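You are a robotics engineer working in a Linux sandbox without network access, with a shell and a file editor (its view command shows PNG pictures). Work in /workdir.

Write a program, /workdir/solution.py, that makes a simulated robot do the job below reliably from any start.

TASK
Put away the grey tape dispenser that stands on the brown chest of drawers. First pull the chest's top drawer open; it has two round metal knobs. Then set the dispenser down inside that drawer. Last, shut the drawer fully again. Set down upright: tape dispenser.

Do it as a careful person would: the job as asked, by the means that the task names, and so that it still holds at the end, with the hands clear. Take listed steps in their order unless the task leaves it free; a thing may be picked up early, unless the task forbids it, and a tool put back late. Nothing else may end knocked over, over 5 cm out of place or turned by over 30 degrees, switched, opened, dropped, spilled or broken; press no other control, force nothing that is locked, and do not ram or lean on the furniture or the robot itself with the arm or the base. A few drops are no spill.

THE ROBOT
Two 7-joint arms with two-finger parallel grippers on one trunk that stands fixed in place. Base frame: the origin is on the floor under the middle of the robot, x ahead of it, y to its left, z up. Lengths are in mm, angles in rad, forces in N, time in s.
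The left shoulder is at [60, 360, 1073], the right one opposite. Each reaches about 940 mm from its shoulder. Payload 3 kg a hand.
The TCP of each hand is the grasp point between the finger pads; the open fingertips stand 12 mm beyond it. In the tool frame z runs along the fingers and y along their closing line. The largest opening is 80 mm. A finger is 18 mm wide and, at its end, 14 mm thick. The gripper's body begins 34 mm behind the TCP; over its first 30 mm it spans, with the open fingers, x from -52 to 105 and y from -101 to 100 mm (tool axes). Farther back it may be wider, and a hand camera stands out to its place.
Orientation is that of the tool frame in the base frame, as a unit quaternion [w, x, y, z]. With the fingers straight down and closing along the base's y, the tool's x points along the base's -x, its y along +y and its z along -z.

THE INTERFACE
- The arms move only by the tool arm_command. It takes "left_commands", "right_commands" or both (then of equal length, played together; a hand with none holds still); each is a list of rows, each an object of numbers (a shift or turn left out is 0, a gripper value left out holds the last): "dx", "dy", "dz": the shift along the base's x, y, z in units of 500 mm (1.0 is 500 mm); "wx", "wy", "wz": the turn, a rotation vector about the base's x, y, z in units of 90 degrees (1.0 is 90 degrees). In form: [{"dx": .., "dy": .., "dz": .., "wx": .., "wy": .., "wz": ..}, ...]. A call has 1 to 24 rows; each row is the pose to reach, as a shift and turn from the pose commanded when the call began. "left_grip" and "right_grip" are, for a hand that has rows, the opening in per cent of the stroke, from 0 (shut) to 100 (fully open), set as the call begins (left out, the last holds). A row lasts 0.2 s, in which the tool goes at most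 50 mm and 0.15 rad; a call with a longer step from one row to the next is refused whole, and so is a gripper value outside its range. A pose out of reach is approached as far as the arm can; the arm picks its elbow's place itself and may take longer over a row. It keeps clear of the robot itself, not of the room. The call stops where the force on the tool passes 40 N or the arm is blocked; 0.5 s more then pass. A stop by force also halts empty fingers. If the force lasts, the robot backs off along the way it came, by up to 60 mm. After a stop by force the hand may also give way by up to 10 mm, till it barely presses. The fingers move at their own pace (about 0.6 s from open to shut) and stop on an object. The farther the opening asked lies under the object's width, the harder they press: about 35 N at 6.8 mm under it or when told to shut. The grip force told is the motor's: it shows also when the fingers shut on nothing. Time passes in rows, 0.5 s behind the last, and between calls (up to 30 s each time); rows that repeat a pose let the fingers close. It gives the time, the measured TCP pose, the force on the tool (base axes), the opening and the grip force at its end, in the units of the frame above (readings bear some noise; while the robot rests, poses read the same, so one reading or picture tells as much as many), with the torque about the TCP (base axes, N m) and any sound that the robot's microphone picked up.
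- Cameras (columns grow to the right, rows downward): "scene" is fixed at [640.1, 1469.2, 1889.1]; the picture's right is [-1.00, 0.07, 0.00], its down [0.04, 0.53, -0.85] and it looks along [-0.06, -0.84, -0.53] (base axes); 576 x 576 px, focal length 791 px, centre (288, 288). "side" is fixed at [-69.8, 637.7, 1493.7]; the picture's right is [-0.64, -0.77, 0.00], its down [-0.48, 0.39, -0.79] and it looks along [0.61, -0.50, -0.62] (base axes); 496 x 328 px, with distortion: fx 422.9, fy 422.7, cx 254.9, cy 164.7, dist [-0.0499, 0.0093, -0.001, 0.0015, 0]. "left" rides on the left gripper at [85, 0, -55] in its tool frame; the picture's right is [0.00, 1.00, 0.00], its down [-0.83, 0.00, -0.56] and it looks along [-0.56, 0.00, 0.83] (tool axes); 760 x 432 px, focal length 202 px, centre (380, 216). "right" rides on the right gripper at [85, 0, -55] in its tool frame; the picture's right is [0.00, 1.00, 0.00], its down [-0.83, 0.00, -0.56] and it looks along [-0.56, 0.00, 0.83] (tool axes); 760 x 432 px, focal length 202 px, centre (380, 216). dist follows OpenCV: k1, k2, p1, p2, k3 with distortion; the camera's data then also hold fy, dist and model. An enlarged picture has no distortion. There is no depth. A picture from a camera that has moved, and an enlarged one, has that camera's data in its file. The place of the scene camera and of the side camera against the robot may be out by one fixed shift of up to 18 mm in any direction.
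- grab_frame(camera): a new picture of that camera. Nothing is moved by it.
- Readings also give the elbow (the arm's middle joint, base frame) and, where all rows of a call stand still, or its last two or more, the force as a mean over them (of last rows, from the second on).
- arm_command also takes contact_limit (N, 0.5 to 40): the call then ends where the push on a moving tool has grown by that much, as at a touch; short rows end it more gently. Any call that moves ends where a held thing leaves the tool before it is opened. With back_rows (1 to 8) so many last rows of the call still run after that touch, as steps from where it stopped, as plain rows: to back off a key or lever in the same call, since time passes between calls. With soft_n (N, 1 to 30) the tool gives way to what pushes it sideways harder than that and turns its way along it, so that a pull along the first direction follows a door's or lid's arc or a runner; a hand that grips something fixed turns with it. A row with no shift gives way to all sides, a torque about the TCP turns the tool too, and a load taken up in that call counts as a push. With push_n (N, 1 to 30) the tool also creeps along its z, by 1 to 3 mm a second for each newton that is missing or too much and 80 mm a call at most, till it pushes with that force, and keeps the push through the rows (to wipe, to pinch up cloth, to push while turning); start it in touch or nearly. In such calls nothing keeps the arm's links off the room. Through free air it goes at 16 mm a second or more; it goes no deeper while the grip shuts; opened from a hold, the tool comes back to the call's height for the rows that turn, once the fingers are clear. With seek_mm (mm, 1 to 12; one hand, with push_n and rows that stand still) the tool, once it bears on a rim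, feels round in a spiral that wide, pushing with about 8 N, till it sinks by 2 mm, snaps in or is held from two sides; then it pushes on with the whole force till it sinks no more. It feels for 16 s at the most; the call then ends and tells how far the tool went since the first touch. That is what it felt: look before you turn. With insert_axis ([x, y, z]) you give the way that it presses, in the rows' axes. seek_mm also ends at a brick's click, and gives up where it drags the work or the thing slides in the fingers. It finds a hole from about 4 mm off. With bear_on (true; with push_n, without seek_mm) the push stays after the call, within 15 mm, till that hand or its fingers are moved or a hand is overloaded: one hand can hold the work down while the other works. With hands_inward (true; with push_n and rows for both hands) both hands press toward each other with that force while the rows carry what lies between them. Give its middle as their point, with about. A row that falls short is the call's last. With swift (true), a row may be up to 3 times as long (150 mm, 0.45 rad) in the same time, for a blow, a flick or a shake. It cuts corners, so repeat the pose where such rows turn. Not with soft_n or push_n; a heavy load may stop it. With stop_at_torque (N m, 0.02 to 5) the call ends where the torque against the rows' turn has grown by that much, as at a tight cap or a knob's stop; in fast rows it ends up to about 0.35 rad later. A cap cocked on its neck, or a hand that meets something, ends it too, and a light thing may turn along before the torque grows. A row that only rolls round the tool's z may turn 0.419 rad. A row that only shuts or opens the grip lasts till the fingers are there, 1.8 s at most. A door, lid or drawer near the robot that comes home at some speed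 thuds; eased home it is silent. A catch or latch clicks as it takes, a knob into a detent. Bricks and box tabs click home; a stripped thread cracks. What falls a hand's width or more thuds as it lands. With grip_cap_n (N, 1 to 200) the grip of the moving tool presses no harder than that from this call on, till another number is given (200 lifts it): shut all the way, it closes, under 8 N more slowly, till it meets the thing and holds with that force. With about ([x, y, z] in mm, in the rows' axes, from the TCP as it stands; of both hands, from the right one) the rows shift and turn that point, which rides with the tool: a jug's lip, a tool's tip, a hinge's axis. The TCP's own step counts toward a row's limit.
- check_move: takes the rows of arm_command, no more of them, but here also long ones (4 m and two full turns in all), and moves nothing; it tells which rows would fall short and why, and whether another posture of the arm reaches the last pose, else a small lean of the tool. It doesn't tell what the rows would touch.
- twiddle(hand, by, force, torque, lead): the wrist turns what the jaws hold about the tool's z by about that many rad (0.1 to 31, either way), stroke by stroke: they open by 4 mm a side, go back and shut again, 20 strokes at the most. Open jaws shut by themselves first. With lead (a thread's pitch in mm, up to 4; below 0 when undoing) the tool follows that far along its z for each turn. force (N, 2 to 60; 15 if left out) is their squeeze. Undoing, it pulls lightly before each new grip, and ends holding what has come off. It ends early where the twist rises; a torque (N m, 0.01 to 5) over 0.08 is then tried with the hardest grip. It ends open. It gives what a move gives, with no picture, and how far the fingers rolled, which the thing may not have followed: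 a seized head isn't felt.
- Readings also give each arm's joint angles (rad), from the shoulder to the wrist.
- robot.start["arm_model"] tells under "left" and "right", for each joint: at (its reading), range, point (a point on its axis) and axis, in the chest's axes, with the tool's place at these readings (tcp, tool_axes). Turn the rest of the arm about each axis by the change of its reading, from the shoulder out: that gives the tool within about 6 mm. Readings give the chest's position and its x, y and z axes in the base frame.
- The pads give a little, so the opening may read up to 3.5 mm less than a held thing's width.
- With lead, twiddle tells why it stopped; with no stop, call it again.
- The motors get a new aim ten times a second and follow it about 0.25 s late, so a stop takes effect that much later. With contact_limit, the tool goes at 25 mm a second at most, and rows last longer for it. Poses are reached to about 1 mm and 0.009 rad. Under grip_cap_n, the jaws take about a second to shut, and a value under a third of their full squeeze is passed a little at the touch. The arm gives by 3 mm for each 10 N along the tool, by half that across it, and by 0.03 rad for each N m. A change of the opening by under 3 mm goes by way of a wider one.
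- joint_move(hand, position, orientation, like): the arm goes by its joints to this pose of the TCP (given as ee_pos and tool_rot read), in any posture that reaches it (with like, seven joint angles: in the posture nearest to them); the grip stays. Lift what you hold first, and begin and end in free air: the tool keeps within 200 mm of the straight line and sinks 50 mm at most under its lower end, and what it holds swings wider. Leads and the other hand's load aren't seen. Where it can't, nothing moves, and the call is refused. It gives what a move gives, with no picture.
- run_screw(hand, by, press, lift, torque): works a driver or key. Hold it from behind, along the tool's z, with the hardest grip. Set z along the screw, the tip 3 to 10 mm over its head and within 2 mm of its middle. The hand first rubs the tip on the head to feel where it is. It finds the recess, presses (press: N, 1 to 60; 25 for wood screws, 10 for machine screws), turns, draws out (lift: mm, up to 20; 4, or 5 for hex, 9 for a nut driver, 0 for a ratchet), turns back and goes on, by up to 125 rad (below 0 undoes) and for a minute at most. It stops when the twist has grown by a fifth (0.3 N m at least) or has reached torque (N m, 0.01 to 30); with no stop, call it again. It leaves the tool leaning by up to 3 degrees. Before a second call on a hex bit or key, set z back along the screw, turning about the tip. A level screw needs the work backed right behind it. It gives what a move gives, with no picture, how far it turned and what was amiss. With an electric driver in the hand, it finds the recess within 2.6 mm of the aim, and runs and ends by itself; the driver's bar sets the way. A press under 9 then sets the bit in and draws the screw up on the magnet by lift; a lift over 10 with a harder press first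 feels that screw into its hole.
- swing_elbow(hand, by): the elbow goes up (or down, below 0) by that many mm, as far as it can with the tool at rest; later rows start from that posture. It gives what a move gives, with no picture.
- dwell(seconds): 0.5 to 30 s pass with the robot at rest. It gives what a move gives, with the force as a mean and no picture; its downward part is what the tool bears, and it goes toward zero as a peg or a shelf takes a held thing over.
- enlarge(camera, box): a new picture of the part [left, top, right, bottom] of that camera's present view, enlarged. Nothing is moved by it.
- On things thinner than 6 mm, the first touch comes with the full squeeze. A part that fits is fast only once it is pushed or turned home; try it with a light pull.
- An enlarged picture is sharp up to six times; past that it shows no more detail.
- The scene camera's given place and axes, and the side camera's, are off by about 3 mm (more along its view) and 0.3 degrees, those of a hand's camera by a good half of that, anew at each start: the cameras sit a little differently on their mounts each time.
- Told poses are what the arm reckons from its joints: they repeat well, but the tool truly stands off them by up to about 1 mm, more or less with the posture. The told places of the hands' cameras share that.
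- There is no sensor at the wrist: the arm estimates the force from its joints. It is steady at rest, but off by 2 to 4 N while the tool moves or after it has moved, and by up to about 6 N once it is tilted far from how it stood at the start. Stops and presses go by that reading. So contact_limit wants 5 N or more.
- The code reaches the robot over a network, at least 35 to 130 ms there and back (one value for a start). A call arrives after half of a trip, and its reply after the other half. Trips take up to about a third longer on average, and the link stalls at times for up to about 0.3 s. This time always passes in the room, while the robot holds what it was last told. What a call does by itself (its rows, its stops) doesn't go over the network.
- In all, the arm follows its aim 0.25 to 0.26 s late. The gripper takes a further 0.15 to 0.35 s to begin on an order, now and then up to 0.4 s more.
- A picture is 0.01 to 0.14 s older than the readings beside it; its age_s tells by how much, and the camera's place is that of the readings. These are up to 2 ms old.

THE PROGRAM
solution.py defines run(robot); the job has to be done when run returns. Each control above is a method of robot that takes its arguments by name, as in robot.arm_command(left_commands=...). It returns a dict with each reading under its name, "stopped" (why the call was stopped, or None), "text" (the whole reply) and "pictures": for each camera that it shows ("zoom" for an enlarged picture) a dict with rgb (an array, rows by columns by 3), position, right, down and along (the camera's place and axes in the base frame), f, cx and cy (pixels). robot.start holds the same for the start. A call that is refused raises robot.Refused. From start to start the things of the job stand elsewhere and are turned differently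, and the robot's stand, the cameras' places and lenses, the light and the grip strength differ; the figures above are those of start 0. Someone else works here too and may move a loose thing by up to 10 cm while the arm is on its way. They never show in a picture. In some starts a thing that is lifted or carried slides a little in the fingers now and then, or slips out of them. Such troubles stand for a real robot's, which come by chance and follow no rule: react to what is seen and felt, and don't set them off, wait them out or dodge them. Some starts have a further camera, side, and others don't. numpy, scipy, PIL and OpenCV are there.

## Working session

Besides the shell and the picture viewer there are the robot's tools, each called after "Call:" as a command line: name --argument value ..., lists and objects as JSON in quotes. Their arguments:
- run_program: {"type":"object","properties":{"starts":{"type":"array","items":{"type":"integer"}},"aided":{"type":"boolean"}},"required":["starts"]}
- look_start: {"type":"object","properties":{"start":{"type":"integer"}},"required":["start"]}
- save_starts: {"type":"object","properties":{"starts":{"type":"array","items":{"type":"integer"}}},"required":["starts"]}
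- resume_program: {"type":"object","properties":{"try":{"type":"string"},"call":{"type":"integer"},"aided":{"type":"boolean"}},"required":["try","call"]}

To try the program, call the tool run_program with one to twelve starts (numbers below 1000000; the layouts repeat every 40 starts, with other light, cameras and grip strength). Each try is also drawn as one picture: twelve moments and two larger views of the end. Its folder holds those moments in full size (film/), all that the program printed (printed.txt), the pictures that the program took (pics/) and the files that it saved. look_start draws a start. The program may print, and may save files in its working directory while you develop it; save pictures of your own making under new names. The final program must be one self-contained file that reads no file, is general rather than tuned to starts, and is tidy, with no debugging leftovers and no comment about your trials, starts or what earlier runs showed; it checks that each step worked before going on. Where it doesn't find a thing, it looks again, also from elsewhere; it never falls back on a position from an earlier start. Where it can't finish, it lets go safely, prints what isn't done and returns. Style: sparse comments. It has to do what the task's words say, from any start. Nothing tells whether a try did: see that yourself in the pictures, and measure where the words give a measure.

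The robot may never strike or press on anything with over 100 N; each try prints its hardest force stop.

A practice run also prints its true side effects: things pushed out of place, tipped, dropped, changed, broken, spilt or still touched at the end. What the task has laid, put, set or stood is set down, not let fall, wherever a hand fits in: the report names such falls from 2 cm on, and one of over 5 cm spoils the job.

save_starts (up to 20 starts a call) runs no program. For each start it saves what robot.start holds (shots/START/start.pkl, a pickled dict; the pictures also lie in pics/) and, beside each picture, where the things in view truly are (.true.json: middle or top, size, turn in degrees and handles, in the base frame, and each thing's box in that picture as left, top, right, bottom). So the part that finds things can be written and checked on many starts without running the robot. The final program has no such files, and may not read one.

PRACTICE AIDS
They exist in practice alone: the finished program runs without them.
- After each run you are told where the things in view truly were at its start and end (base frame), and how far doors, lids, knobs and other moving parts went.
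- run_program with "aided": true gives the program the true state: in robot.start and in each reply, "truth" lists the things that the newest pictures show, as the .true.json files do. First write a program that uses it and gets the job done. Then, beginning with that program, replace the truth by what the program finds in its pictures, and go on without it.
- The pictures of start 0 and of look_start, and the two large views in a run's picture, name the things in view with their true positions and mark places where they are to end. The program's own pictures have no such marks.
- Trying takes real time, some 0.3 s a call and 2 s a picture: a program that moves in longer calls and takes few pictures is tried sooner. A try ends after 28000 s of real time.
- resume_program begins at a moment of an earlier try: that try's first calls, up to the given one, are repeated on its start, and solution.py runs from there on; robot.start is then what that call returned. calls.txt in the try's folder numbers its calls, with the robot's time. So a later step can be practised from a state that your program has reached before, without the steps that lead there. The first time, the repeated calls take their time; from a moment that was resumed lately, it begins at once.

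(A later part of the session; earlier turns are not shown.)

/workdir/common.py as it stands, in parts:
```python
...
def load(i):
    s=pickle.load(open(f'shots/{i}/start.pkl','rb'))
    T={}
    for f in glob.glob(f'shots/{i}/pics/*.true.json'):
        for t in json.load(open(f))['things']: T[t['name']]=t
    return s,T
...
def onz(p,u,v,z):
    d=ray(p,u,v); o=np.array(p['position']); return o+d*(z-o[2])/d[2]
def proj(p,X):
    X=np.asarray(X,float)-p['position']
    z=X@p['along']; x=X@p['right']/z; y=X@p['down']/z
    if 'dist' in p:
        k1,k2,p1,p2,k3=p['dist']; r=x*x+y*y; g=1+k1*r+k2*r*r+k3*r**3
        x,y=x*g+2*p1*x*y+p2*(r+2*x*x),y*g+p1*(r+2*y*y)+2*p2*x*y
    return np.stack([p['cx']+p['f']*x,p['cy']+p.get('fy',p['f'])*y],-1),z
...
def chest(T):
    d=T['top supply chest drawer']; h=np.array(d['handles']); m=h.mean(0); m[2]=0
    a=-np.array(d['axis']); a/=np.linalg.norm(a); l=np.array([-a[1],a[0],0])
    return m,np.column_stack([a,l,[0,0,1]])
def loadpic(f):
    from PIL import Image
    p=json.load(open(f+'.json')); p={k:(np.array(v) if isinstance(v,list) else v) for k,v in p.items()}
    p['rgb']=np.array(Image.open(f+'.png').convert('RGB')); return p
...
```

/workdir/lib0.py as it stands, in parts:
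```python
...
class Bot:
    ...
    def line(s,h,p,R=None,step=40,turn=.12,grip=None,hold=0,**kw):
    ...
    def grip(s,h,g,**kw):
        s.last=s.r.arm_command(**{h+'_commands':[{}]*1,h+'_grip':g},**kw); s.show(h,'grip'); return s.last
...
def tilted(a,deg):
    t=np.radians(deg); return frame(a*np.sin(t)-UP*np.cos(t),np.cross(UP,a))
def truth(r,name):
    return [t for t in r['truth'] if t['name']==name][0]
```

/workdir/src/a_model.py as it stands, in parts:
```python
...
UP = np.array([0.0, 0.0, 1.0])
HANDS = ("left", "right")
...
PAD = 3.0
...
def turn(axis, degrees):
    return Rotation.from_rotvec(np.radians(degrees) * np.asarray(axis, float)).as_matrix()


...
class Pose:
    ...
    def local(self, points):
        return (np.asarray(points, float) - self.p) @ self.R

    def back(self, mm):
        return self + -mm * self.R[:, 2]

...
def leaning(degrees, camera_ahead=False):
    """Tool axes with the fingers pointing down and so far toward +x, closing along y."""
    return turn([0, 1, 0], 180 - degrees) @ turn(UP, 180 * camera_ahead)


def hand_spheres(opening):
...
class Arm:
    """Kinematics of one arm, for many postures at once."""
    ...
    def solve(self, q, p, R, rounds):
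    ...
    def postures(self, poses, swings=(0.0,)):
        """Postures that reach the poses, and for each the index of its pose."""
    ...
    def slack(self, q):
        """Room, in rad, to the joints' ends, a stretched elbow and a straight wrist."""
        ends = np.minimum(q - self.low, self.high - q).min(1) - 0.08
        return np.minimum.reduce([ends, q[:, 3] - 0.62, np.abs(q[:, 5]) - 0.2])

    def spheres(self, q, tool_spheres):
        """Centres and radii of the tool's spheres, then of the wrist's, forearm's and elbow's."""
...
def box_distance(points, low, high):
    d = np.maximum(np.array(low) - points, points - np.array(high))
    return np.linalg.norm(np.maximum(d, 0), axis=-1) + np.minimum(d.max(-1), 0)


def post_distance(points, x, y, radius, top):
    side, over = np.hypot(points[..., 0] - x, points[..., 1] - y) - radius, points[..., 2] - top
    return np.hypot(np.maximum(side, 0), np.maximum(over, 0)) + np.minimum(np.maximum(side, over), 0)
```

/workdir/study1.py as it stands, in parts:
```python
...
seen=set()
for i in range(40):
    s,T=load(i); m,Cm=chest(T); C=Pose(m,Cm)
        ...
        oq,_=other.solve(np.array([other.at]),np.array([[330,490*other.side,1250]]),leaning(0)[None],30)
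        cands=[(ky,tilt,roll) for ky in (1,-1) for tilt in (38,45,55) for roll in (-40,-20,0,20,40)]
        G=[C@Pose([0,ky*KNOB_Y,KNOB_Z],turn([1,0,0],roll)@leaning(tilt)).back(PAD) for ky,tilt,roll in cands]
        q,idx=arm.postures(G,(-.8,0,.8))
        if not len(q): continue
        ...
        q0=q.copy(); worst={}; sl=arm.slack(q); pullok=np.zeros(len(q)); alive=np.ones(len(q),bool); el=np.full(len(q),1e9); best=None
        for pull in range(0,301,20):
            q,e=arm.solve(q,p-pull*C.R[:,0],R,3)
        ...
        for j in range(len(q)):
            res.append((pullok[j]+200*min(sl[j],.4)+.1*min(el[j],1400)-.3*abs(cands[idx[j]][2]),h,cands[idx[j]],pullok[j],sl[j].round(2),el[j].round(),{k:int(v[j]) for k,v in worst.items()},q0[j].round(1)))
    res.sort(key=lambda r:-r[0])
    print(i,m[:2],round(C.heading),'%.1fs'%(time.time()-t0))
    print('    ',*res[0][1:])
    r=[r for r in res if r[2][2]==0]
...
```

```bash
cd /workdir; sed -e 's/for i in range(40):/for i in (0,2,32):/' -e 's/for tilt in (38,45,55) for roll in (-40,-20,0,20,40)/for tilt in (36,40,45,55) for roll in range(-75,76,15)/' -e 's/range(0,301,20)/range(0,301,10)/' -e 's/(-.8,0,.8)/(-1.2,-.6,0,.6,1.2)/' -e "s/print('    ',\*res\[0\]\[1:\])/[print('    ',*r[1:]) for r in res[:14]]/" -e 's/pullok\[j\]+200/2*pullok[j]+200/' -e 's/>30)/>20)/' study1.py > study2.py; python3 study2.py; python3 - <<'E'
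from common import *
p=loadpic('runs/003_start8/pics/029_right')
print(onz(p,380,24,680),onz(p,380,24,690),onz(p,380,24,740))
import cv2
im=p['rgb'][:60,100:720]; cv2.imwrite('/tmp/a.png',cv2.resize((255*(im/255)**.5).astype('u1')[...,::-1],None,fx=2,fy=4))
E
```

```text
0 [535. -50.] 0 4.0s
     left (1, 36, 60) 250.0 0.38 1219.0 {'chest': 8, 'beam': 14, 'own': 116, 'obase': 216, 'other': 374, 'shelf': 655} [ 1.5  0.9 -0.8  2.2 -0.9  0.7  1.3]
     left (1, 40, 75) 250.0 0.4 1216.0 {'chest': 12, 'beam': 12, 'own': 129, 'obase': 196, 'other': 373, 'shelf': 644} [ 1.3  0.9 -0.5  2.1 -1.1  1.1  1.4]
     left (1, 36, 75) 250.0 0.4 1221.0 {'chest': 8, 'beam': 14, 'own': 136, 'obase': 196, 'other': 372, 'shelf': 635} [ 1.2  0.9 -0.4  2.  -1.1  1.2  1.3]
     left (1, 36, 75) 250.0 0.44 1213.0 {'chest': 8, 'beam': 14, 'own': 136, 'obase': 195, 'other': 371, 'shelf': 635} [ 1.3  0.9 -0.5  2.  -1.1  1.1  1.3]
     left (1, 40, 75) 250.0 0.43 1209.0 {'chest': 12, 'beam': 12, 'own': 129, 'obase': 194, 'other': 372, 'shelf': 644} [ 1.4  0.9 -0.6  2.1 -1.1  1.   1.3]
     left (1, 36, 75) 250.0 0.46 1209.0 {'chest': 8, 'beam': 14, 'own': 136, 'obase': 192, 'other': 370, 'shelf': 635} [ 1.3  0.9 -0.6  2.1 -1.   1.1  1.3]
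     left (1, 40, 75) 250.0 0.49 1191.0 {'chest': 12, 'beam': 12, 'own': 129, 'obase': 190, 'other': 371, 'shelf': 644} [ 1.5  1.  -0.7  2.1 -1.   0.9  1.3]
     left (1, 36, 75) 250.0 0.51 1189.0 {'chest': 8, 'beam': 14, 'own': 136, 'obase': 187, 'other': 369, 'shelf': 635} [ 1.5  1.  -0.7  2.1 -0.9  1.   1.2]
     left (1, 40, 75) 250.0 0.48 1181.0 {'chest': 12, 'beam': 12, 'own': 129, 'obase': 182, 'other': 371, 'shelf': 644} [ 1.6  1.  -0.8  2.1 -0.9  0.9  1.3]
     left (1, 40, 75) 250.0 0.47 1172.0 {'chest': 12, 'beam': 12, 'own': 129, 'obase': 176, 'other': 368, 'shelf': 644} [ 1.6  1.1 -0.8  2.1 -0.9  0.8  1.2]
     left (1, 36, 75) 250.0 0.37 1225.0 {'chest': 8, 'beam': 14, 'own': 136, 'obase': 196, 'other': 373, 'shelf': 635} [ 1.1  0.8 -0.4  2.  -1.2  1.2  1.4]
     left (1, 36, 75) 250.0 0.5 1170.0 {'chest': 8, 'beam': 14, 'own': 136, 'obase': 175, 'other': 367, 'shelf': 635} [ 1.6  1.1 -0.8  2.1 -0.8  0.9  1.2]
     left (1, 36, 60) 250.0 0.34 1231.0 {'chest': 8, 'beam': 14, 'own': 115, 'obase': 216, 'other': 376, 'shelf': 655} [ 1.4  0.9 -0.7  2.2 -1.   0.8  1.4]
     right (1, 55, 30) 240.0 0.44 1225.0 {'chest': 12, 'beam': 13, 'own': 187, 'obase': 118, 'other': 373, 'shelf': 398} [ 0.6  0.8  0.3  1.8 -2.3  0.8 -3.1]
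     right (1, 36, 0) 250.0 0.22 1080.0 {'chest': 8, 'beam': 15, 'own': 291, 'obase': 72, 'other': 286, 'shelf': 410} [ 1.9  1.4 -1.1  1.7  1.2  0.4  0.4]
2 [ 585. -100.] 0 4.1s
     right (1, 36, -30) 300.0 0.46 1165.0 {'chest': 8, 'beam': 15, 'own': 248, 'obase': 44, 'other': 232, 'shelf': 475} [ 1.4  1.1 -0.7  1.6 -0.3  0.7  1.1]
     right (1, 36, -30) 300.0 0.42 1134.0 {'chest': 8, 'beam': 15, 'own': 268, 'obase': 44, 'other': 234, 'shelf': 476} [ 1.6  1.2 -0.9  1.6  0.   0.6  0.9]
     left (1, 36, 60) 300.0 0.41 1203.0 {'chest': 8, 'beam': 14, 'own': 153, 'obase': 167, 'other': 357, 'shelf': 650} [ 1.3  0.9 -0.6  1.9 -0.9  0.8  1.2]
     left (1, 36, 60) 300.0 0.47 1191.0 {'chest': 8, 'beam': 14, 'own': 155, 'obase': 167, 'other': 356, 'shelf': 650} [ 1.4  1.  -0.7  1.9 -0.8  0.8  1.2]
     left (1, 36, 60) 300.0 0.51 1182.0 {'chest': 8, 'beam': 14, 'own': 157, 'obase': 167, 'other': 355, 'shelf': 650} [ 1.5  1.  -0.8  1.9 -0.7  0.8  1.1]
     left (1, 36, 75) 300.0 0.41 1195.0 {'chest': 8, 'beam': 14, 'own': 181, 'obase': 148, 'other': 356, 'shelf': 630} [ 1.   0.9 -0.3  1.8 -1.2  1.3  1.2]
     left (1, 40, 75) 300.0 0.43 1193.0 {'chest': 12, 'beam': 12, 'own': 174, 'obase': 154, 'other': 355, 'shelf': 640} [ 1.2  1.  -0.4  1.8 -1.2  1.2  1.3]
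     left (1, 36, 75) 300.0 0.46 1188.0 {'chest': 8, 'beam': 14, 'own': 181, 'obase': 148, 'other': 353, 'shelf': 630} [ 1.2  1.  -0.4  1.8 -1.1  1.2  1.2]
     left (1, 36, 60) 300.0 0.42 1134.0 {'chest': 8, 'beam': 14, 'own': 172, 'obase': 154, 'other': 348, 'shelf': 650} [ 1.6  1.2 -1.   2.  -0.3  0.6  0.9]
     left (1, 40, 75) 300.0 0.51 1177.0 {'chest': 12, 'beam': 12, 'own': 174, 'obase': 154, 'other': 355, 'shelf': 640} [ 1.3  1.  -0.6  1.9 -1.   1.1  1.2]
     left (1, 36, 75) 300.0 0.54 1174.0 {'chest': 8, 'beam': 14, 'own': 181, 'obase': 148, 'other': 353, 'shelf': 630} [ 1.3  1.  -0.6  1.8 -0.9  1.1  1.1]
     left (1, 36, 75) 300.0 0.57 1168.0 {'chest': 8, 'beam': 14, 'own': 181, 'obase': 148, 'other': 351, 'shelf': 630} [ 1.3  1.1 -0.6  1.8 -0.9  1.1  1.1]
     right (1, 36, -30) 300.0 0.32 1181.0 {'chest': 8, 'beam': 15, 'own': 239, 'obase': 44, 'other': 248, 'shelf': 472} [ 1.3  1.  -0.5  1.6 -0.6  0.7  1.2]
     left (1, 40, 75) 300.0 0.56 1163.0 {'chest': 12, 'beam': 12, 'own': 174, 'obase': 154, 'other': 345, 'shelf': 640} [ 1.4  1.1 -0.7  1.9 -0.9  1.   1.1]
     left (1, 55, 0) 290.0 0.21 1260.0 {'chest': 12, 'beam': 13, 'own': 50, 'obase': 282, 'other': 400, 'shelf': 772} [ 1.1  0.7 -0.6  2.1 -2.4  0.4 -3.1]
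32 [585.   0.] 0 4.1s
     left (1, 36, 75) 300.0 0.39 1194.0 {'chest': 8, 'beam': 14, 'own': 93, 'obase': 216, 'other': 381, 'shelf': 630} [ 1.3  1.  -0.7  2.  -1.1  0.9  1.3]
     right (-1, 36, -75) 300.0 0.39 1194.0 {'chest': 8, 'beam': 14, 'own': 93, 'obase': 216, 'other': 303, 'shelf': 370} [ 1.3  1.  -0.7  2.  -1.1  0.9  1.3]
     left (1, 36, 75) 300.0 0.39 1185.0 {'chest': 8, 'beam': 14, 'own': 93, 'obase': 213, 'other': 380, 'shelf': 630} [ 1.3  1.  -0.7  2.  -1.   0.9  1.3]
     right (-1, 36, -75) 300.0 0.39 1185.0 {'chest': 8, 'beam': 14, 'own': 93, 'obase': 214, 'other': 296, 'shelf': 371} [ 1.3  1.  -0.7  2.  -1.   0.9  1.3]
     left (1, 40, 75) 300.0 0.36 1195.0 {'chest': 12, 'beam': 12, 'own': 86, 'obase': 217, 'other': 383, 'shelf': 637} [ 1.3  1.  -0.7  2.1 -1.2  0.9  1.4]
     right (-1, 40, -75) 300.0 0.36 1195.0 {'chest': 12, 'beam': 12, 'own': 86, 'obase': 217, 'other': 301, 'shelf': 369} [ 1.3  1.  -0.7  2.1 -1.2  0.9  1.4]
     left (1, 40, 75) 300.0 0.37 1187.0 {'chest': 12, 'beam': 12, 'own': 86, 'obase': 214, 'other': 381, 'shelf': 631} [ 1.4  1.  -0.7  2.1 -1.1  0.9  1.3]
     right (-1, 40, -75) 300.0 0.37 1187.0 {'chest': 12, 'beam': 12, 'own': 86, 'obase': 214, 'other': 295, 'shelf': 371} [ 1.4  1.  -0.7  2.1 -1.1  0.9  1.3]
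     left (1, 36, 75) 300.0 0.37 1165.0 {'chest': 8, 'beam': 14, 'own': 93, 'obase': 194, 'other': 379, 'shelf': 616} [ 1.4  1.1 -0.8  2.1 -0.9  0.8  1.2]
     right (-1, 36, -75) 300.0 0.37 1165.0 {'chest': 8, 'beam': 14, 'own': 93, 'obase': 195, 'other': 286, 'shelf': 373} [ 1.4  1.1 -0.8  2.1 -0.9  0.8  1.2]
     left (1, 40, 75) 300.0 0.35 1166.0 {'chest': 12, 'beam': 12, 'own': 86, 'obase': 194, 'other': 381, 'shelf': 617} [ 1.5  1.1 -0.8  2.1 -1.   0.8  1.3]
     right (-1, 40, -75) 300.0 0.35 1166.0 {'chest': 12, 'beam': 12, 'own': 86, 'obase': 195, 'other': 286, 'shelf': 372} [ 1.5  1.1 -0.8  2.1 -1.   0.8  1.3]
     left (1, 36, 75) 300.0 0.31 1218.0 {'chest': 8, 'beam': 14, 'own': 93, 'obase': 229, 'other': 385, 'shelf': 630} [ 1.1  0.9 -0.4  2.  -1.3  1.1  1.3]
     right (-1, 36, -75) 300.0 0.31 1218.0 {'chest': 8, 'beam': 14, 'own': 93, 'obase': 229, 'other': 330, 'shelf': 361} [ 1.1  0.9 -0.4  2.  -1.3  1.1  1.3]
     right (1, 36, 0) 300.0 0.2 1070.0 {'chest': 8, 'beam': 15, 'own': 330, 'obase': 31, 'other': 275, 'shelf': 376} [ 1.7  1.4 -1.   1.4  0.9  0.5  0.6]
[160.67856813 -48.34903814 680.        ] [168.79209993 -48.39460007 690.        ] [209.35975896 -48.62240972 740.        ]
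```

```bash
cd /workdir; cat > study3.py <<'E'
from common import load, chest
exec(open('src/a_model.py').read())
GR=[(0,10,38),(15,8,36),(-15,16,40),(25,10,39),(-30,22,39.5),(-40,24,39),(-50,26,38)]
DR=[(0,-66,32),(20,-66,32),(40,-66,32),(-25,52,28),(-45,52,28)]
for i in range(40):
    s,T=load(i); m,Cm=chest(T); C=Pose(m,Cm); t=T['tape dispenser']
    D=Pose([*t['centre'][:2],880],turn(UP,t['yaw'])); out=f'{i:2d}'
    for grs in (GR,DR):
      out+=' ||'
      for h in HANDS:
        arm=Arm(s,h)
        c=[(g,f) for g in grs for f in (False,True)]
        G=[D@Pose([px,0,pz],leaning(l,f)).back(PAD) for (l,px,pz),f in c]
        q,idx=arm.postures(G,(-.6,0,.6))
        if not len(q): continue
        p=np.array([g.p for g in G])[idx]; R=np.array([g.R for g in G])[idx]
        q2,e=arm.solve(q,p+25*UP,R,5); ok=(e<3e-3)&(arm.slack(q2)>0)
        cs,r=arm.spheres(q,hand_spheres(80)); d=np.full(len(q),99.)
        if 'mug' in T:
            mg=T['mug']; y=np.radians(mg['yaw']); e=np.array([np.cos(y),np.sin(y),0]); mc=np.array(mg['centre'])-19*e
            d=np.minimum(d,(np.minimum(post_distance(cs,*mc[:2],39,975),post_distance(cs,*(mc+60*e)[:2],15,965))-r).min(1))
        if 'hole punch' in T:
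            pc=C.local(T['hole punch']['centre']); d=np.minimum(d,(box_distance(C.local(cs),(pc[0]-57,pc[1]-53,880),(pc[0]+57,pc[1]+53,958))-r).min(1))
        ok&=(cs[...,2]-r>883).all(1)
        best={}
        for j in np.flatnonzero(ok):
            k=c[idx[j]][0][0],c[idx[j]][1]; best[k]=max(best.get(k,-99),d[j])
        out+=f' {h[0].upper()}:'+' '.join(f"{k[0]}{'f' if k[1] else ''}"+('' if v>15 else f'({v:.0f})') for k,v in best.items())
    print(out)
E
python3 study3.py
```

```text
 0 || R:0 0f 15 15f -15 -15f(-15) 25 25f || R:0 0f 20 20f 40 40f
 1 || L:-50(-2) || L:-45(-3)
 2 || L:25 25f R:0 0f 15 15f -15 -15f 25 25f || L:0 0f 20 20f 40 40f R:0 0f 20 20f 40 40f
 3 || L:25 25f R:0 0f 15 15f -15 -15f 25 25f || L:0 0f 20 20f 40 40f R:0 0f 20 20f 40 40f
 4 || R:-30 -30f -40 -40f -50 || L:-45 R:-25 -25f -45
 5 || L:-30 -30f -40 -40f -50 || L:-25 -25f -45
 6 || L:15 15f 25 25f || L:0 0f 20(14) 20f(14) 40(-8) 40f(-8) R:40(-8) 40f(-8)
 7 || L:0 0f 15 15f -15 -15f 25 25f -30 -30f -40 -40f -50 || L:0 0f 20 20f 40 40f -25 -25f -45(11)
 8 || L:-30 -30f -40 -40f -50 R:-15 -15f -30 -30f -40 -40f -50 || L:-25 -25f -45 R:-25 -25f -45
 9 || L:15(-2) 15f(-2) 25(0) 25f(0) || L:0(7) 0f 20(-14) 20f 40(-16) 40f(-6) R:20(-14) 20f 40(-16) 40f(-6)
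10 || R:0 0f 15 15f 25 25f || L:40 40f R:0 0f 20 20f 40 40f
11 || R:-30 -30f -40 -40f -50 || R:-25 -25f -45
12 || L:-40 -40f -50 R:-30 -30f -40 -40f -50 || L:-25 -25f -45 R:-25 -25f -45
13 || R:-30 -30f -40 -40f -50 || L:-45 R:-25 -25f -45
14 || R:0 0f 15(13) 15f -15 -15f 25(9) 25f -30 -30f -40 -40f -50 || R:0(-13) 0f(14) 20(-49) 20f(-7) 40(-48) 40f(-26) -25 -25f -45
15 || R:25 25f || L:20 20f 40 40f R:20 20f 40 40f
16 || L:15 15f 25 25f R:15 15f 25 25f || L:0 0f 20 20f 40 40f R:0 0f 20 20f 40 40f
17 || R:0 0f 15 15f 25 25f || L:40 40f R:0 0f 20 20f 40 40f
18 || L: || L:-45(-11) R:40 40f
19 || L:0 0f 15 15f -15 -15f 25 25f -30 -30f -40 -40f -50 || L:0 0f 20 20f 40 40f -25 -25f -45
20 || L:-50 R:-15 -15f -30 -30f -40 -40f -50 || L:-45 R:-25 -25f -45
21 || L:0 0f 15 15f -15 -15f(13) 25 25f -30 -30f(10) -40 -40f(10) -50(4) || L:0 0f 20 20f 40 40f -25(12) -25f -45(-10)
22 || R:15(-8) 15f(-8) 25(-8) 25f(-8) || L:40 40f R:0(-4) 0f(-4) 20(12) 20f(12) 40 40f
23 || L:0(-5) 0f(-5) 15(-3) 15f(-3) -15(-0) -15f(-0) 25(-8) 25f(-8) -30(11) -30f(11) -40 -40f -50 || L:0(-15) 0f(-15) 20(-32) 20f(-8) 40(-45) 40f(-20) -25 -25f -45
24 || L:25(-8) 25f(-8) R:15(-8) 15f(-8) 25(-8) 25f(-8) || L:0 0f 20 20f 40 40f R:0 0f 20 20f 40 40f
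25 || L:-40 -40f -50 R:-40 -40f -50 || L:-25 -25f -45 R:-25 -25f -45
26 || ||
27 || ||
28 || L:-30f -40 -40f -50 R:0 0f 15 15f -15 -15f 25 25f -30 -30f -40 -40f -50 || L:-25 -25f -45 R:0 0f -25 -25f
29 || L:15 15f 25 25f R:0 0f 15 15f -15 -15f 25 25f -30 -30f -40 -40f -50 || L:0 0f 20 20f 40 40f R:0 0f 20 20f 40 40f -25 -25f -45
30 || R:0 0f -15 -15f -30 -30f -40 -40f -50 || R:-25 -25f -45
31 || L:-15 -15f -30 -30f -40 -40f -50(5) R:-30 -30f -40 -40f -50(5) || L:-25(13) -25f(13) -45(-6) R:-25(13) -25f(13) -45(-6)
32 || || R:20 20f 40 40f
33 || R:0 0f 15 15f -15 -15f -30 -30f -40 -40f -50 || R:0(14) 0f -25 -25f -45
34 || L:0 0f 15 15f -15 -15f 25 25f -30 -30f -40 -40f -50 R:0 0f 15 15f -15 -15f 25 25f -30 -30f -40 -40f -50 || L:0 0f -25 -25f -45 R:0 0f 20 20f
35 || || L:20 20f 40 40f
36 || L:15 15f 25 25f R:25 25f || L:0 0f 20 20f 40 40f R:0 0f 20 20f 40 40f
37 || L:-30 -30f -40 -40f -50 R:-15 -15f -30 -30f -40 -40f -50 || L:-25 -25f -45 R:-25 -25f -45
38 || L:-40 -40f -50 R:-30 -30f -40 -40f -50 || L:-25 -25f -45 R:-25 -25f -45
39 || L:0 0f 15 15f -15 -15f(1) -30 -30f(-12) -40 -40f(-14) -50(4) R:15 25 25f || L:-25(3) -25f(-37) -45(-10) R:0 20 20f 40 40f
```

```bash
cd /workdir; cp lib0.py solution.py; cat >> solution.py <<'E'
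def run(robot):
    b=Bot(robot); h='right'; b.show=lambda *a:None
    t=truth(robot.start,'tape dispenser')
    b.line('left',[350,450,1200])
    def tr():
        return truth(robot.grab_frame(camera=h),'tape dispenser')
    def mom():
        r=[robot.dwell(seconds=.5) for _ in range(8)]
        return np.mean([x[h+'_moment'] for x in r],0),np.mean([x[h+'_mean force'] for x in r],0)
    for lean,px,pz,caps in [(0,10,38,(200,12,8)),(-30,22,39.5,(200,18,14,11)),(25,10,39,(200,12))]:
        c=np.array(t['centre']); c[2]=880; yaw=np.radians(t['yaw']); e=np.array([np.cos(yaw),np.sin(yaw),0]); n=np.cross(UP,e)
        R=tilted(-e,-lean); g=c+e*px+UP*pz-3*R[:,2]
        b.line(h,g+UP*70,R,grip=100); b.line(h,g+UP*20,R)
        r=b.line(h,g,R,contact_limit=8); print(lean,px,pz,r['stopped'],(np.array(r[h+'_ee_pos'])-g).round(1))
        m0,f0=mom()
        b.grip(h,0,grip_cap_n=200)
        b.line(h,g+UP*25,R,step=10)
        m1,f1=mom(); print('com',px+((m1-m0)@n)/-(f1-f0)[2]*1000,(f1-f0).round(1))
        for cap in caps:
            b.last=robot.arm_command(right_commands=[{}]*10,right_grip=0,grip_cap_n=cap)
            x=tr(); print(cap,b.last[h+'_finger_force'],b.last[h+'_opening'],x['centre'],x['tilt'],x['foot_top_z'])
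        b.line(h,g,R,step=10,contact_limit=14); b.grip(h,100); b.line(h,g+UP*70); t=tr()
E
```

```text
(no output)
```

Call:
run_program --starts '[34]' --aided true

```text
start 34: the program ran to its end; ended at 115 s after 94 calls; force stops 0; side effects: none; picture: runs/006_start34/film.png
truly, at the start (base frame, mm): top supply chest drawer middle [705.0, -50.0, 749.0], slid to 0.0 (shut 0.0, open 343.0); tape dispenser middle [605.0, -132.0, 916.0], turned -169.0 degrees; mug middle [697.0, 239.0, 927.0], turned -160.0 degrees; folded cleaning cloth middle [777.0, -320.0, 890.0], turned -90.0 degrees; hole punch lever middle [870.0, 109.0, 938.0], turned to -0.0 degrees (shut 0.0, open 16.0); hole punch middle [870.0, 119.0, 899.0], turned 0.0 degrees
truly, at the end (base frame, mm): top supply chest drawer middle [705.0, -50.0, 749.0], slid to 0.0 (shut 0.0, open 343.0); tape dispenser middle [604.0, -133.0, 916.0], turned -169.0 degrees; folded cleaning cloth middle [777.0, -320.0, 890.0], turned -90.0 degrees; hole punch lever middle [870.0, 109.0, 938.0], turned to -0.0 degrees (shut 0.0, open 16.0); hole punch middle [870.0, 119.0, 899.0], turned 0.0 degrees; mug middle [697.0, 239.0, 927.0], turned -160.0 degrees; second supply chest drawer middle [705.0, -50.0, 566.0], slid to 0.0 (shut 0.0, open 343.0)
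truly, parts that move: top supply chest drawer slides from 0 (shut) to 343 (open) mm: 0 at the start, 0 to 0 on the way, 0 at the end; hole punch lever turns from 0 (shut) to 16 (open) degrees: -0 at the start, -0 to -0 on the way, -0 at the end; second supply chest drawer slides from 0 (shut) to 343 (open) mm: 0 at the start, 0 to 0 on the way, 0 at the end
0 10 38 None [-1.   0.1  1. ]
com 9.307054084817402 [-1.1  1.5 -8.9]
200 27.0 58.0 [606.0, -132.0, 940.0] 0 [904.0, 977.0]
12 11.2 58.0 [606.0, -132.0, 940.0] 1 [902.0, 977.0]
8 8.3 58.0 [605.0, -132.0, 937.0] 6 [893.0, 981.0]
-30 22 39.5 None [ 0.5  0.3 -0.3]
com 25.258385454177514 [-1.1 -0.6 -7. ]
200 26.8 58.0 [605.0, -132.0, 941.0] 0 [904.0, 977.0]
18 16.3 58.0 [604.0, -132.0, 938.0] 6 [895.0, 982.0]
14 13.6 58.0 [605.0, -132.0, 938.0] 6 [895.0, 982.0]
11 10.6 58.0 [603.0, -133.0, 934.0] 14 [880.0, 987.0]
25 10 39 None [ 0.8  0.5 -0.1]
com 12.726102969180378 [-1.2 -0.3 -7.4]
200 27.1 58.0 [605.0, -132.0, 942.0] 0 [906.0, 979.0]
12 11.3 58.0 [605.0, -132.0, 942.0] 0 [906.0, 979.0]
```

```bash
cd /workdir; cat > col1.py <<'E'
from common import *
import cv2
from PIL import Image
tiles=[]
for i,cam in [(0,'left'),(7,'left'),(14,'left'),(19,'right'),(11,'left'),(26,'left'),(23,'left'),(30,'right')]:
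    s,T=load(i); p=s['pictures'][cam]
    g=np.log(cv2.GaussianBlur(p['rgb'].astype('f4'),(0,0),.8)+6)
    rg=g[...,0]-g[...,1]; gb=g[...,1]-g[...,2]
    a=np.clip(rg*500+30,0,255); b=np.clip((gb-.6*rg)*500+60,0,255)
    tiles.append(np.hstack([p['rgb'][:380,60:700],np.dstack([a]*3)[:380,60:700],np.dstack([b]*3)[:380,60:700]]).astype('u1'))
Image.fromarray(np.vstack(tiles[:4])).save('/tmp/a.png')
Image.fromarray(np.vstack(tiles[4:])).save('/tmp/b.png')
E
python3 col1.py
```

```text
(no output)
```

View /tmp/a.png

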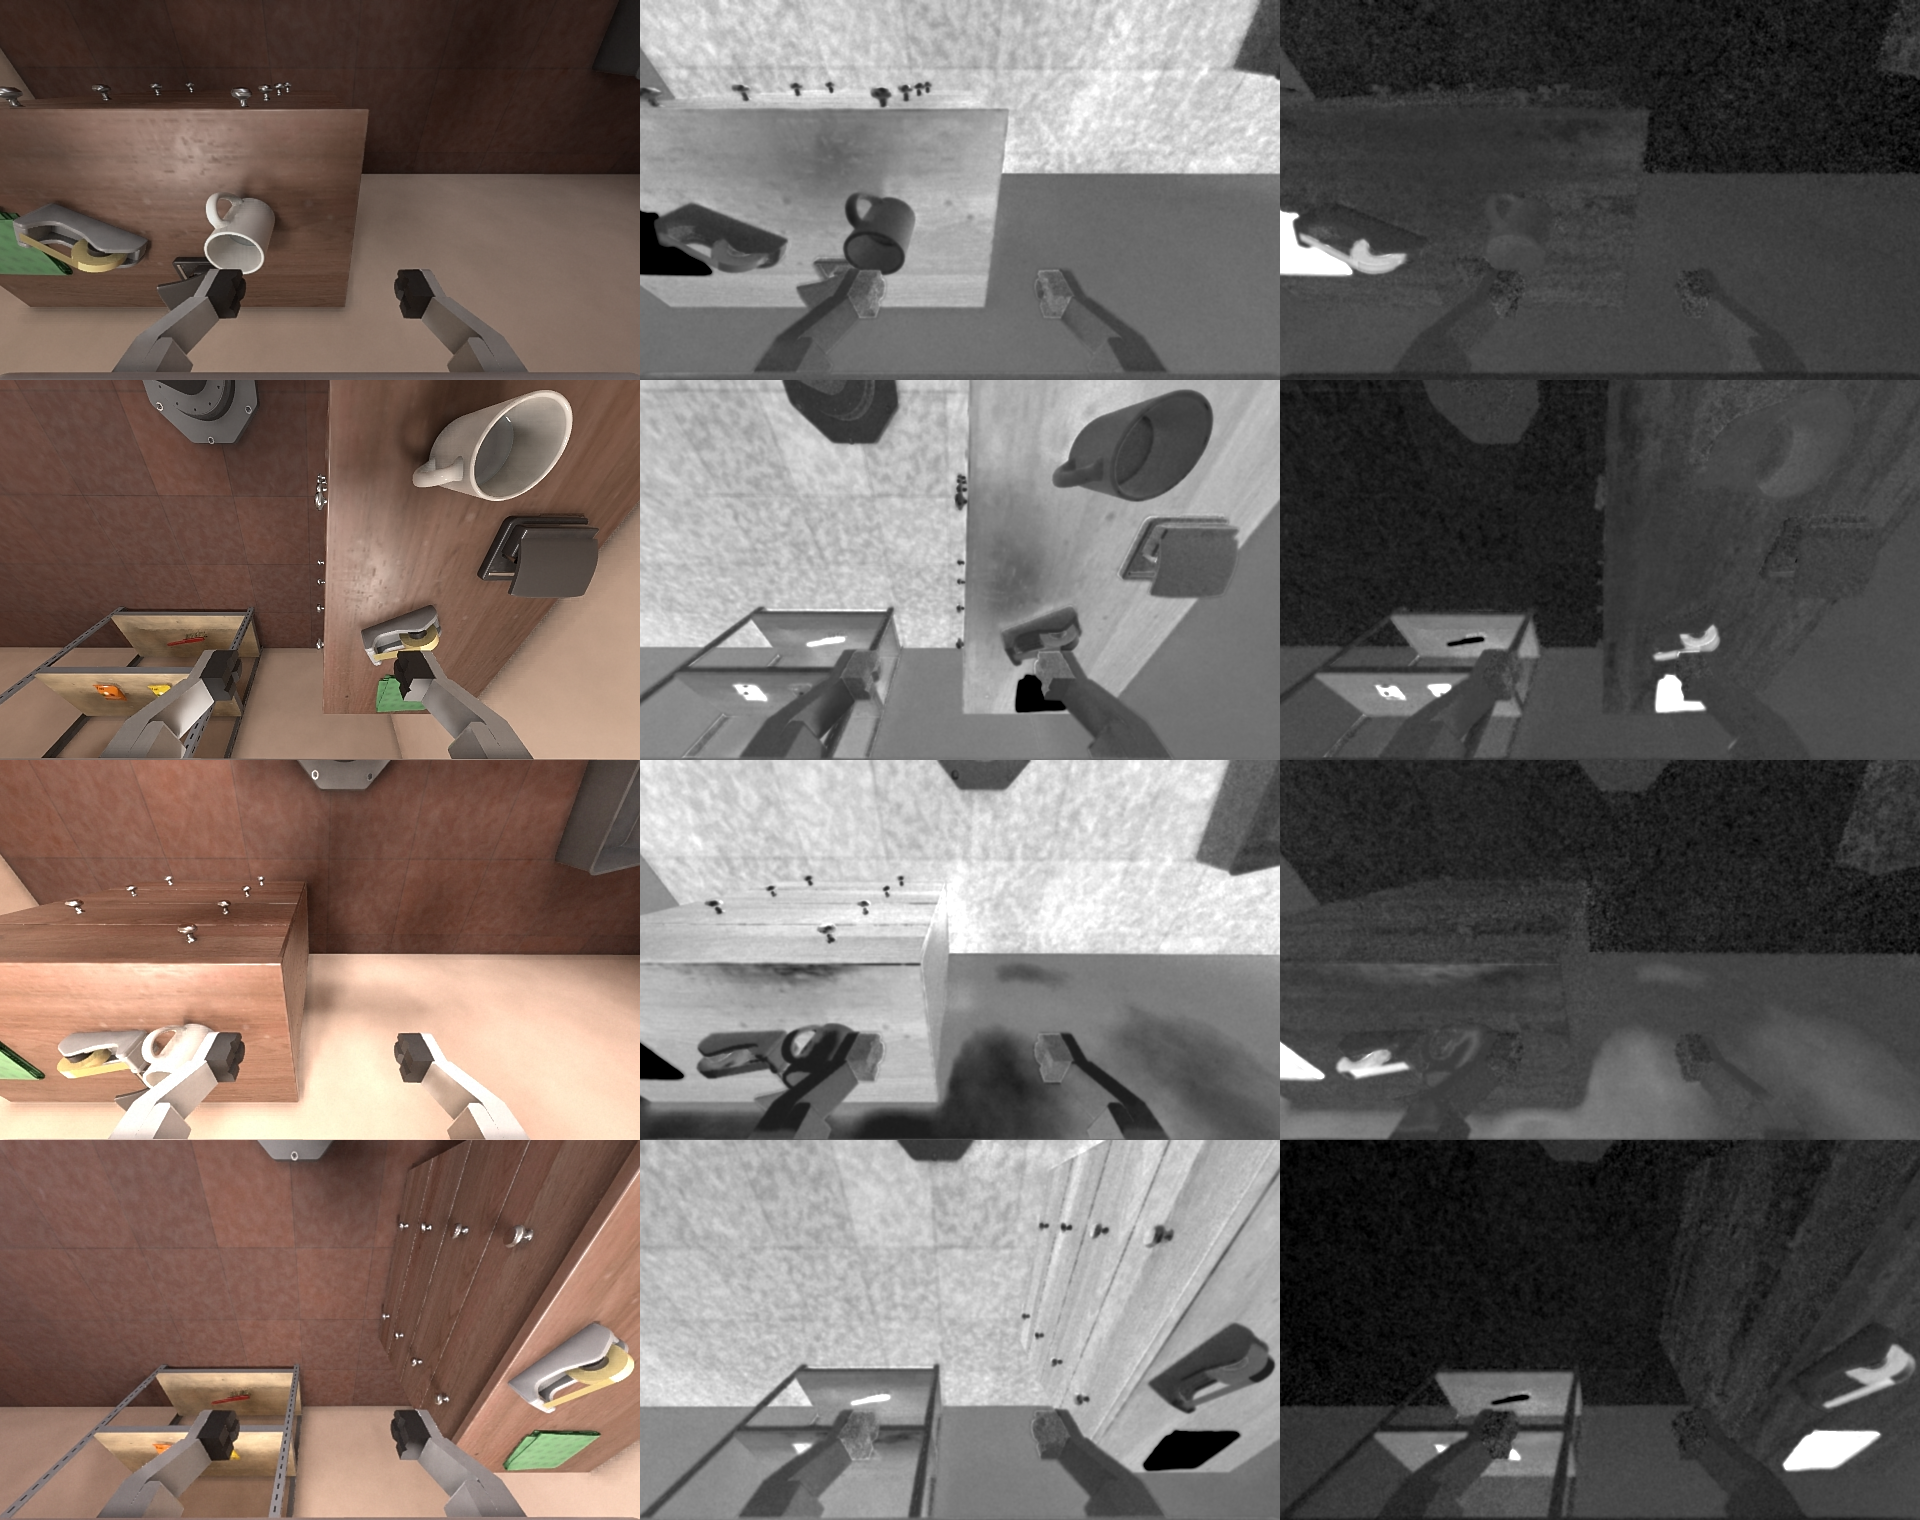

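```bash
cd /workdir; python3 - <<'E'
from common import *
import cv2
from PIL import Image
ims=[]
p=loadpic('runs/004_start34/pics/037_right'); print(p['position'])
k=np.array([535,-251,769.])
xs=np.arange(-20,35,.1); ys=np.arange(-25,25,.1)
d=k-p['position']; d/=np.linalg.norm(d); w=np.cross(d,[1,0,0]); w/=np.linalg.norm(w); print(d)
X=k+xs[None,:,None]*np.array([1,0,0])+ys[:,None,None]*w
uv,_=proj(p,X); im=cv2.remap(p['rgb'],(uv[...,0]-.5).astype('f4'),(uv[...,1]-.5).astype('f4'),cv2.INTER_CUBIC)
g=im.copy()
for x in range(-20,35,5): cv2.line(g,((x+20)*10,0),((x+20)*10,900),(0,255,255),1); cv2.putText(im,str(x),((x+20)*10,490),0,.4,(255,255,0))
for z in range(-25,25,5): cv2.line(g,(0,(z+25)*10),(900,(z+25)*10),(0,255,255),1); cv2.putText(im,str(z),(0,(z+25)*10),0,.4,(255,255,0))
ims.append(cv2.addWeighted(im,.75,g,.25,0))
k=np.array([635,-251,769.]); t=np.linspace(0,6.283,100)
for f in ('009','012'):
    p=loadpic(f'runs/003_start8/pics/{f}_zoom'); im=p['rgb'].copy()
    im=cv2.resize(im,None,fx=2,fy=2,interpolation=cv2.INTER_CUBIC)
    for dx,col in ((0,(0,255,0)),(-4,(255,0,0))):
        uv,_=proj(p,k+np.column_stack([t*0+dx,17.5*np.cos(t),17.5*np.sin(t)]))
        for u in uv: cv2.circle(im,tuple((u*2).astype(int)),1,col,-1)
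    ims.append(im[180:680,510:1010])
Image.fromarray(np.hstack(ims)).save('/tmp/a.png')
E
```

```text
[ 499.4 -152.9  992. ]
[ 0.14459129 -0.39843836 -0.90572635]
```

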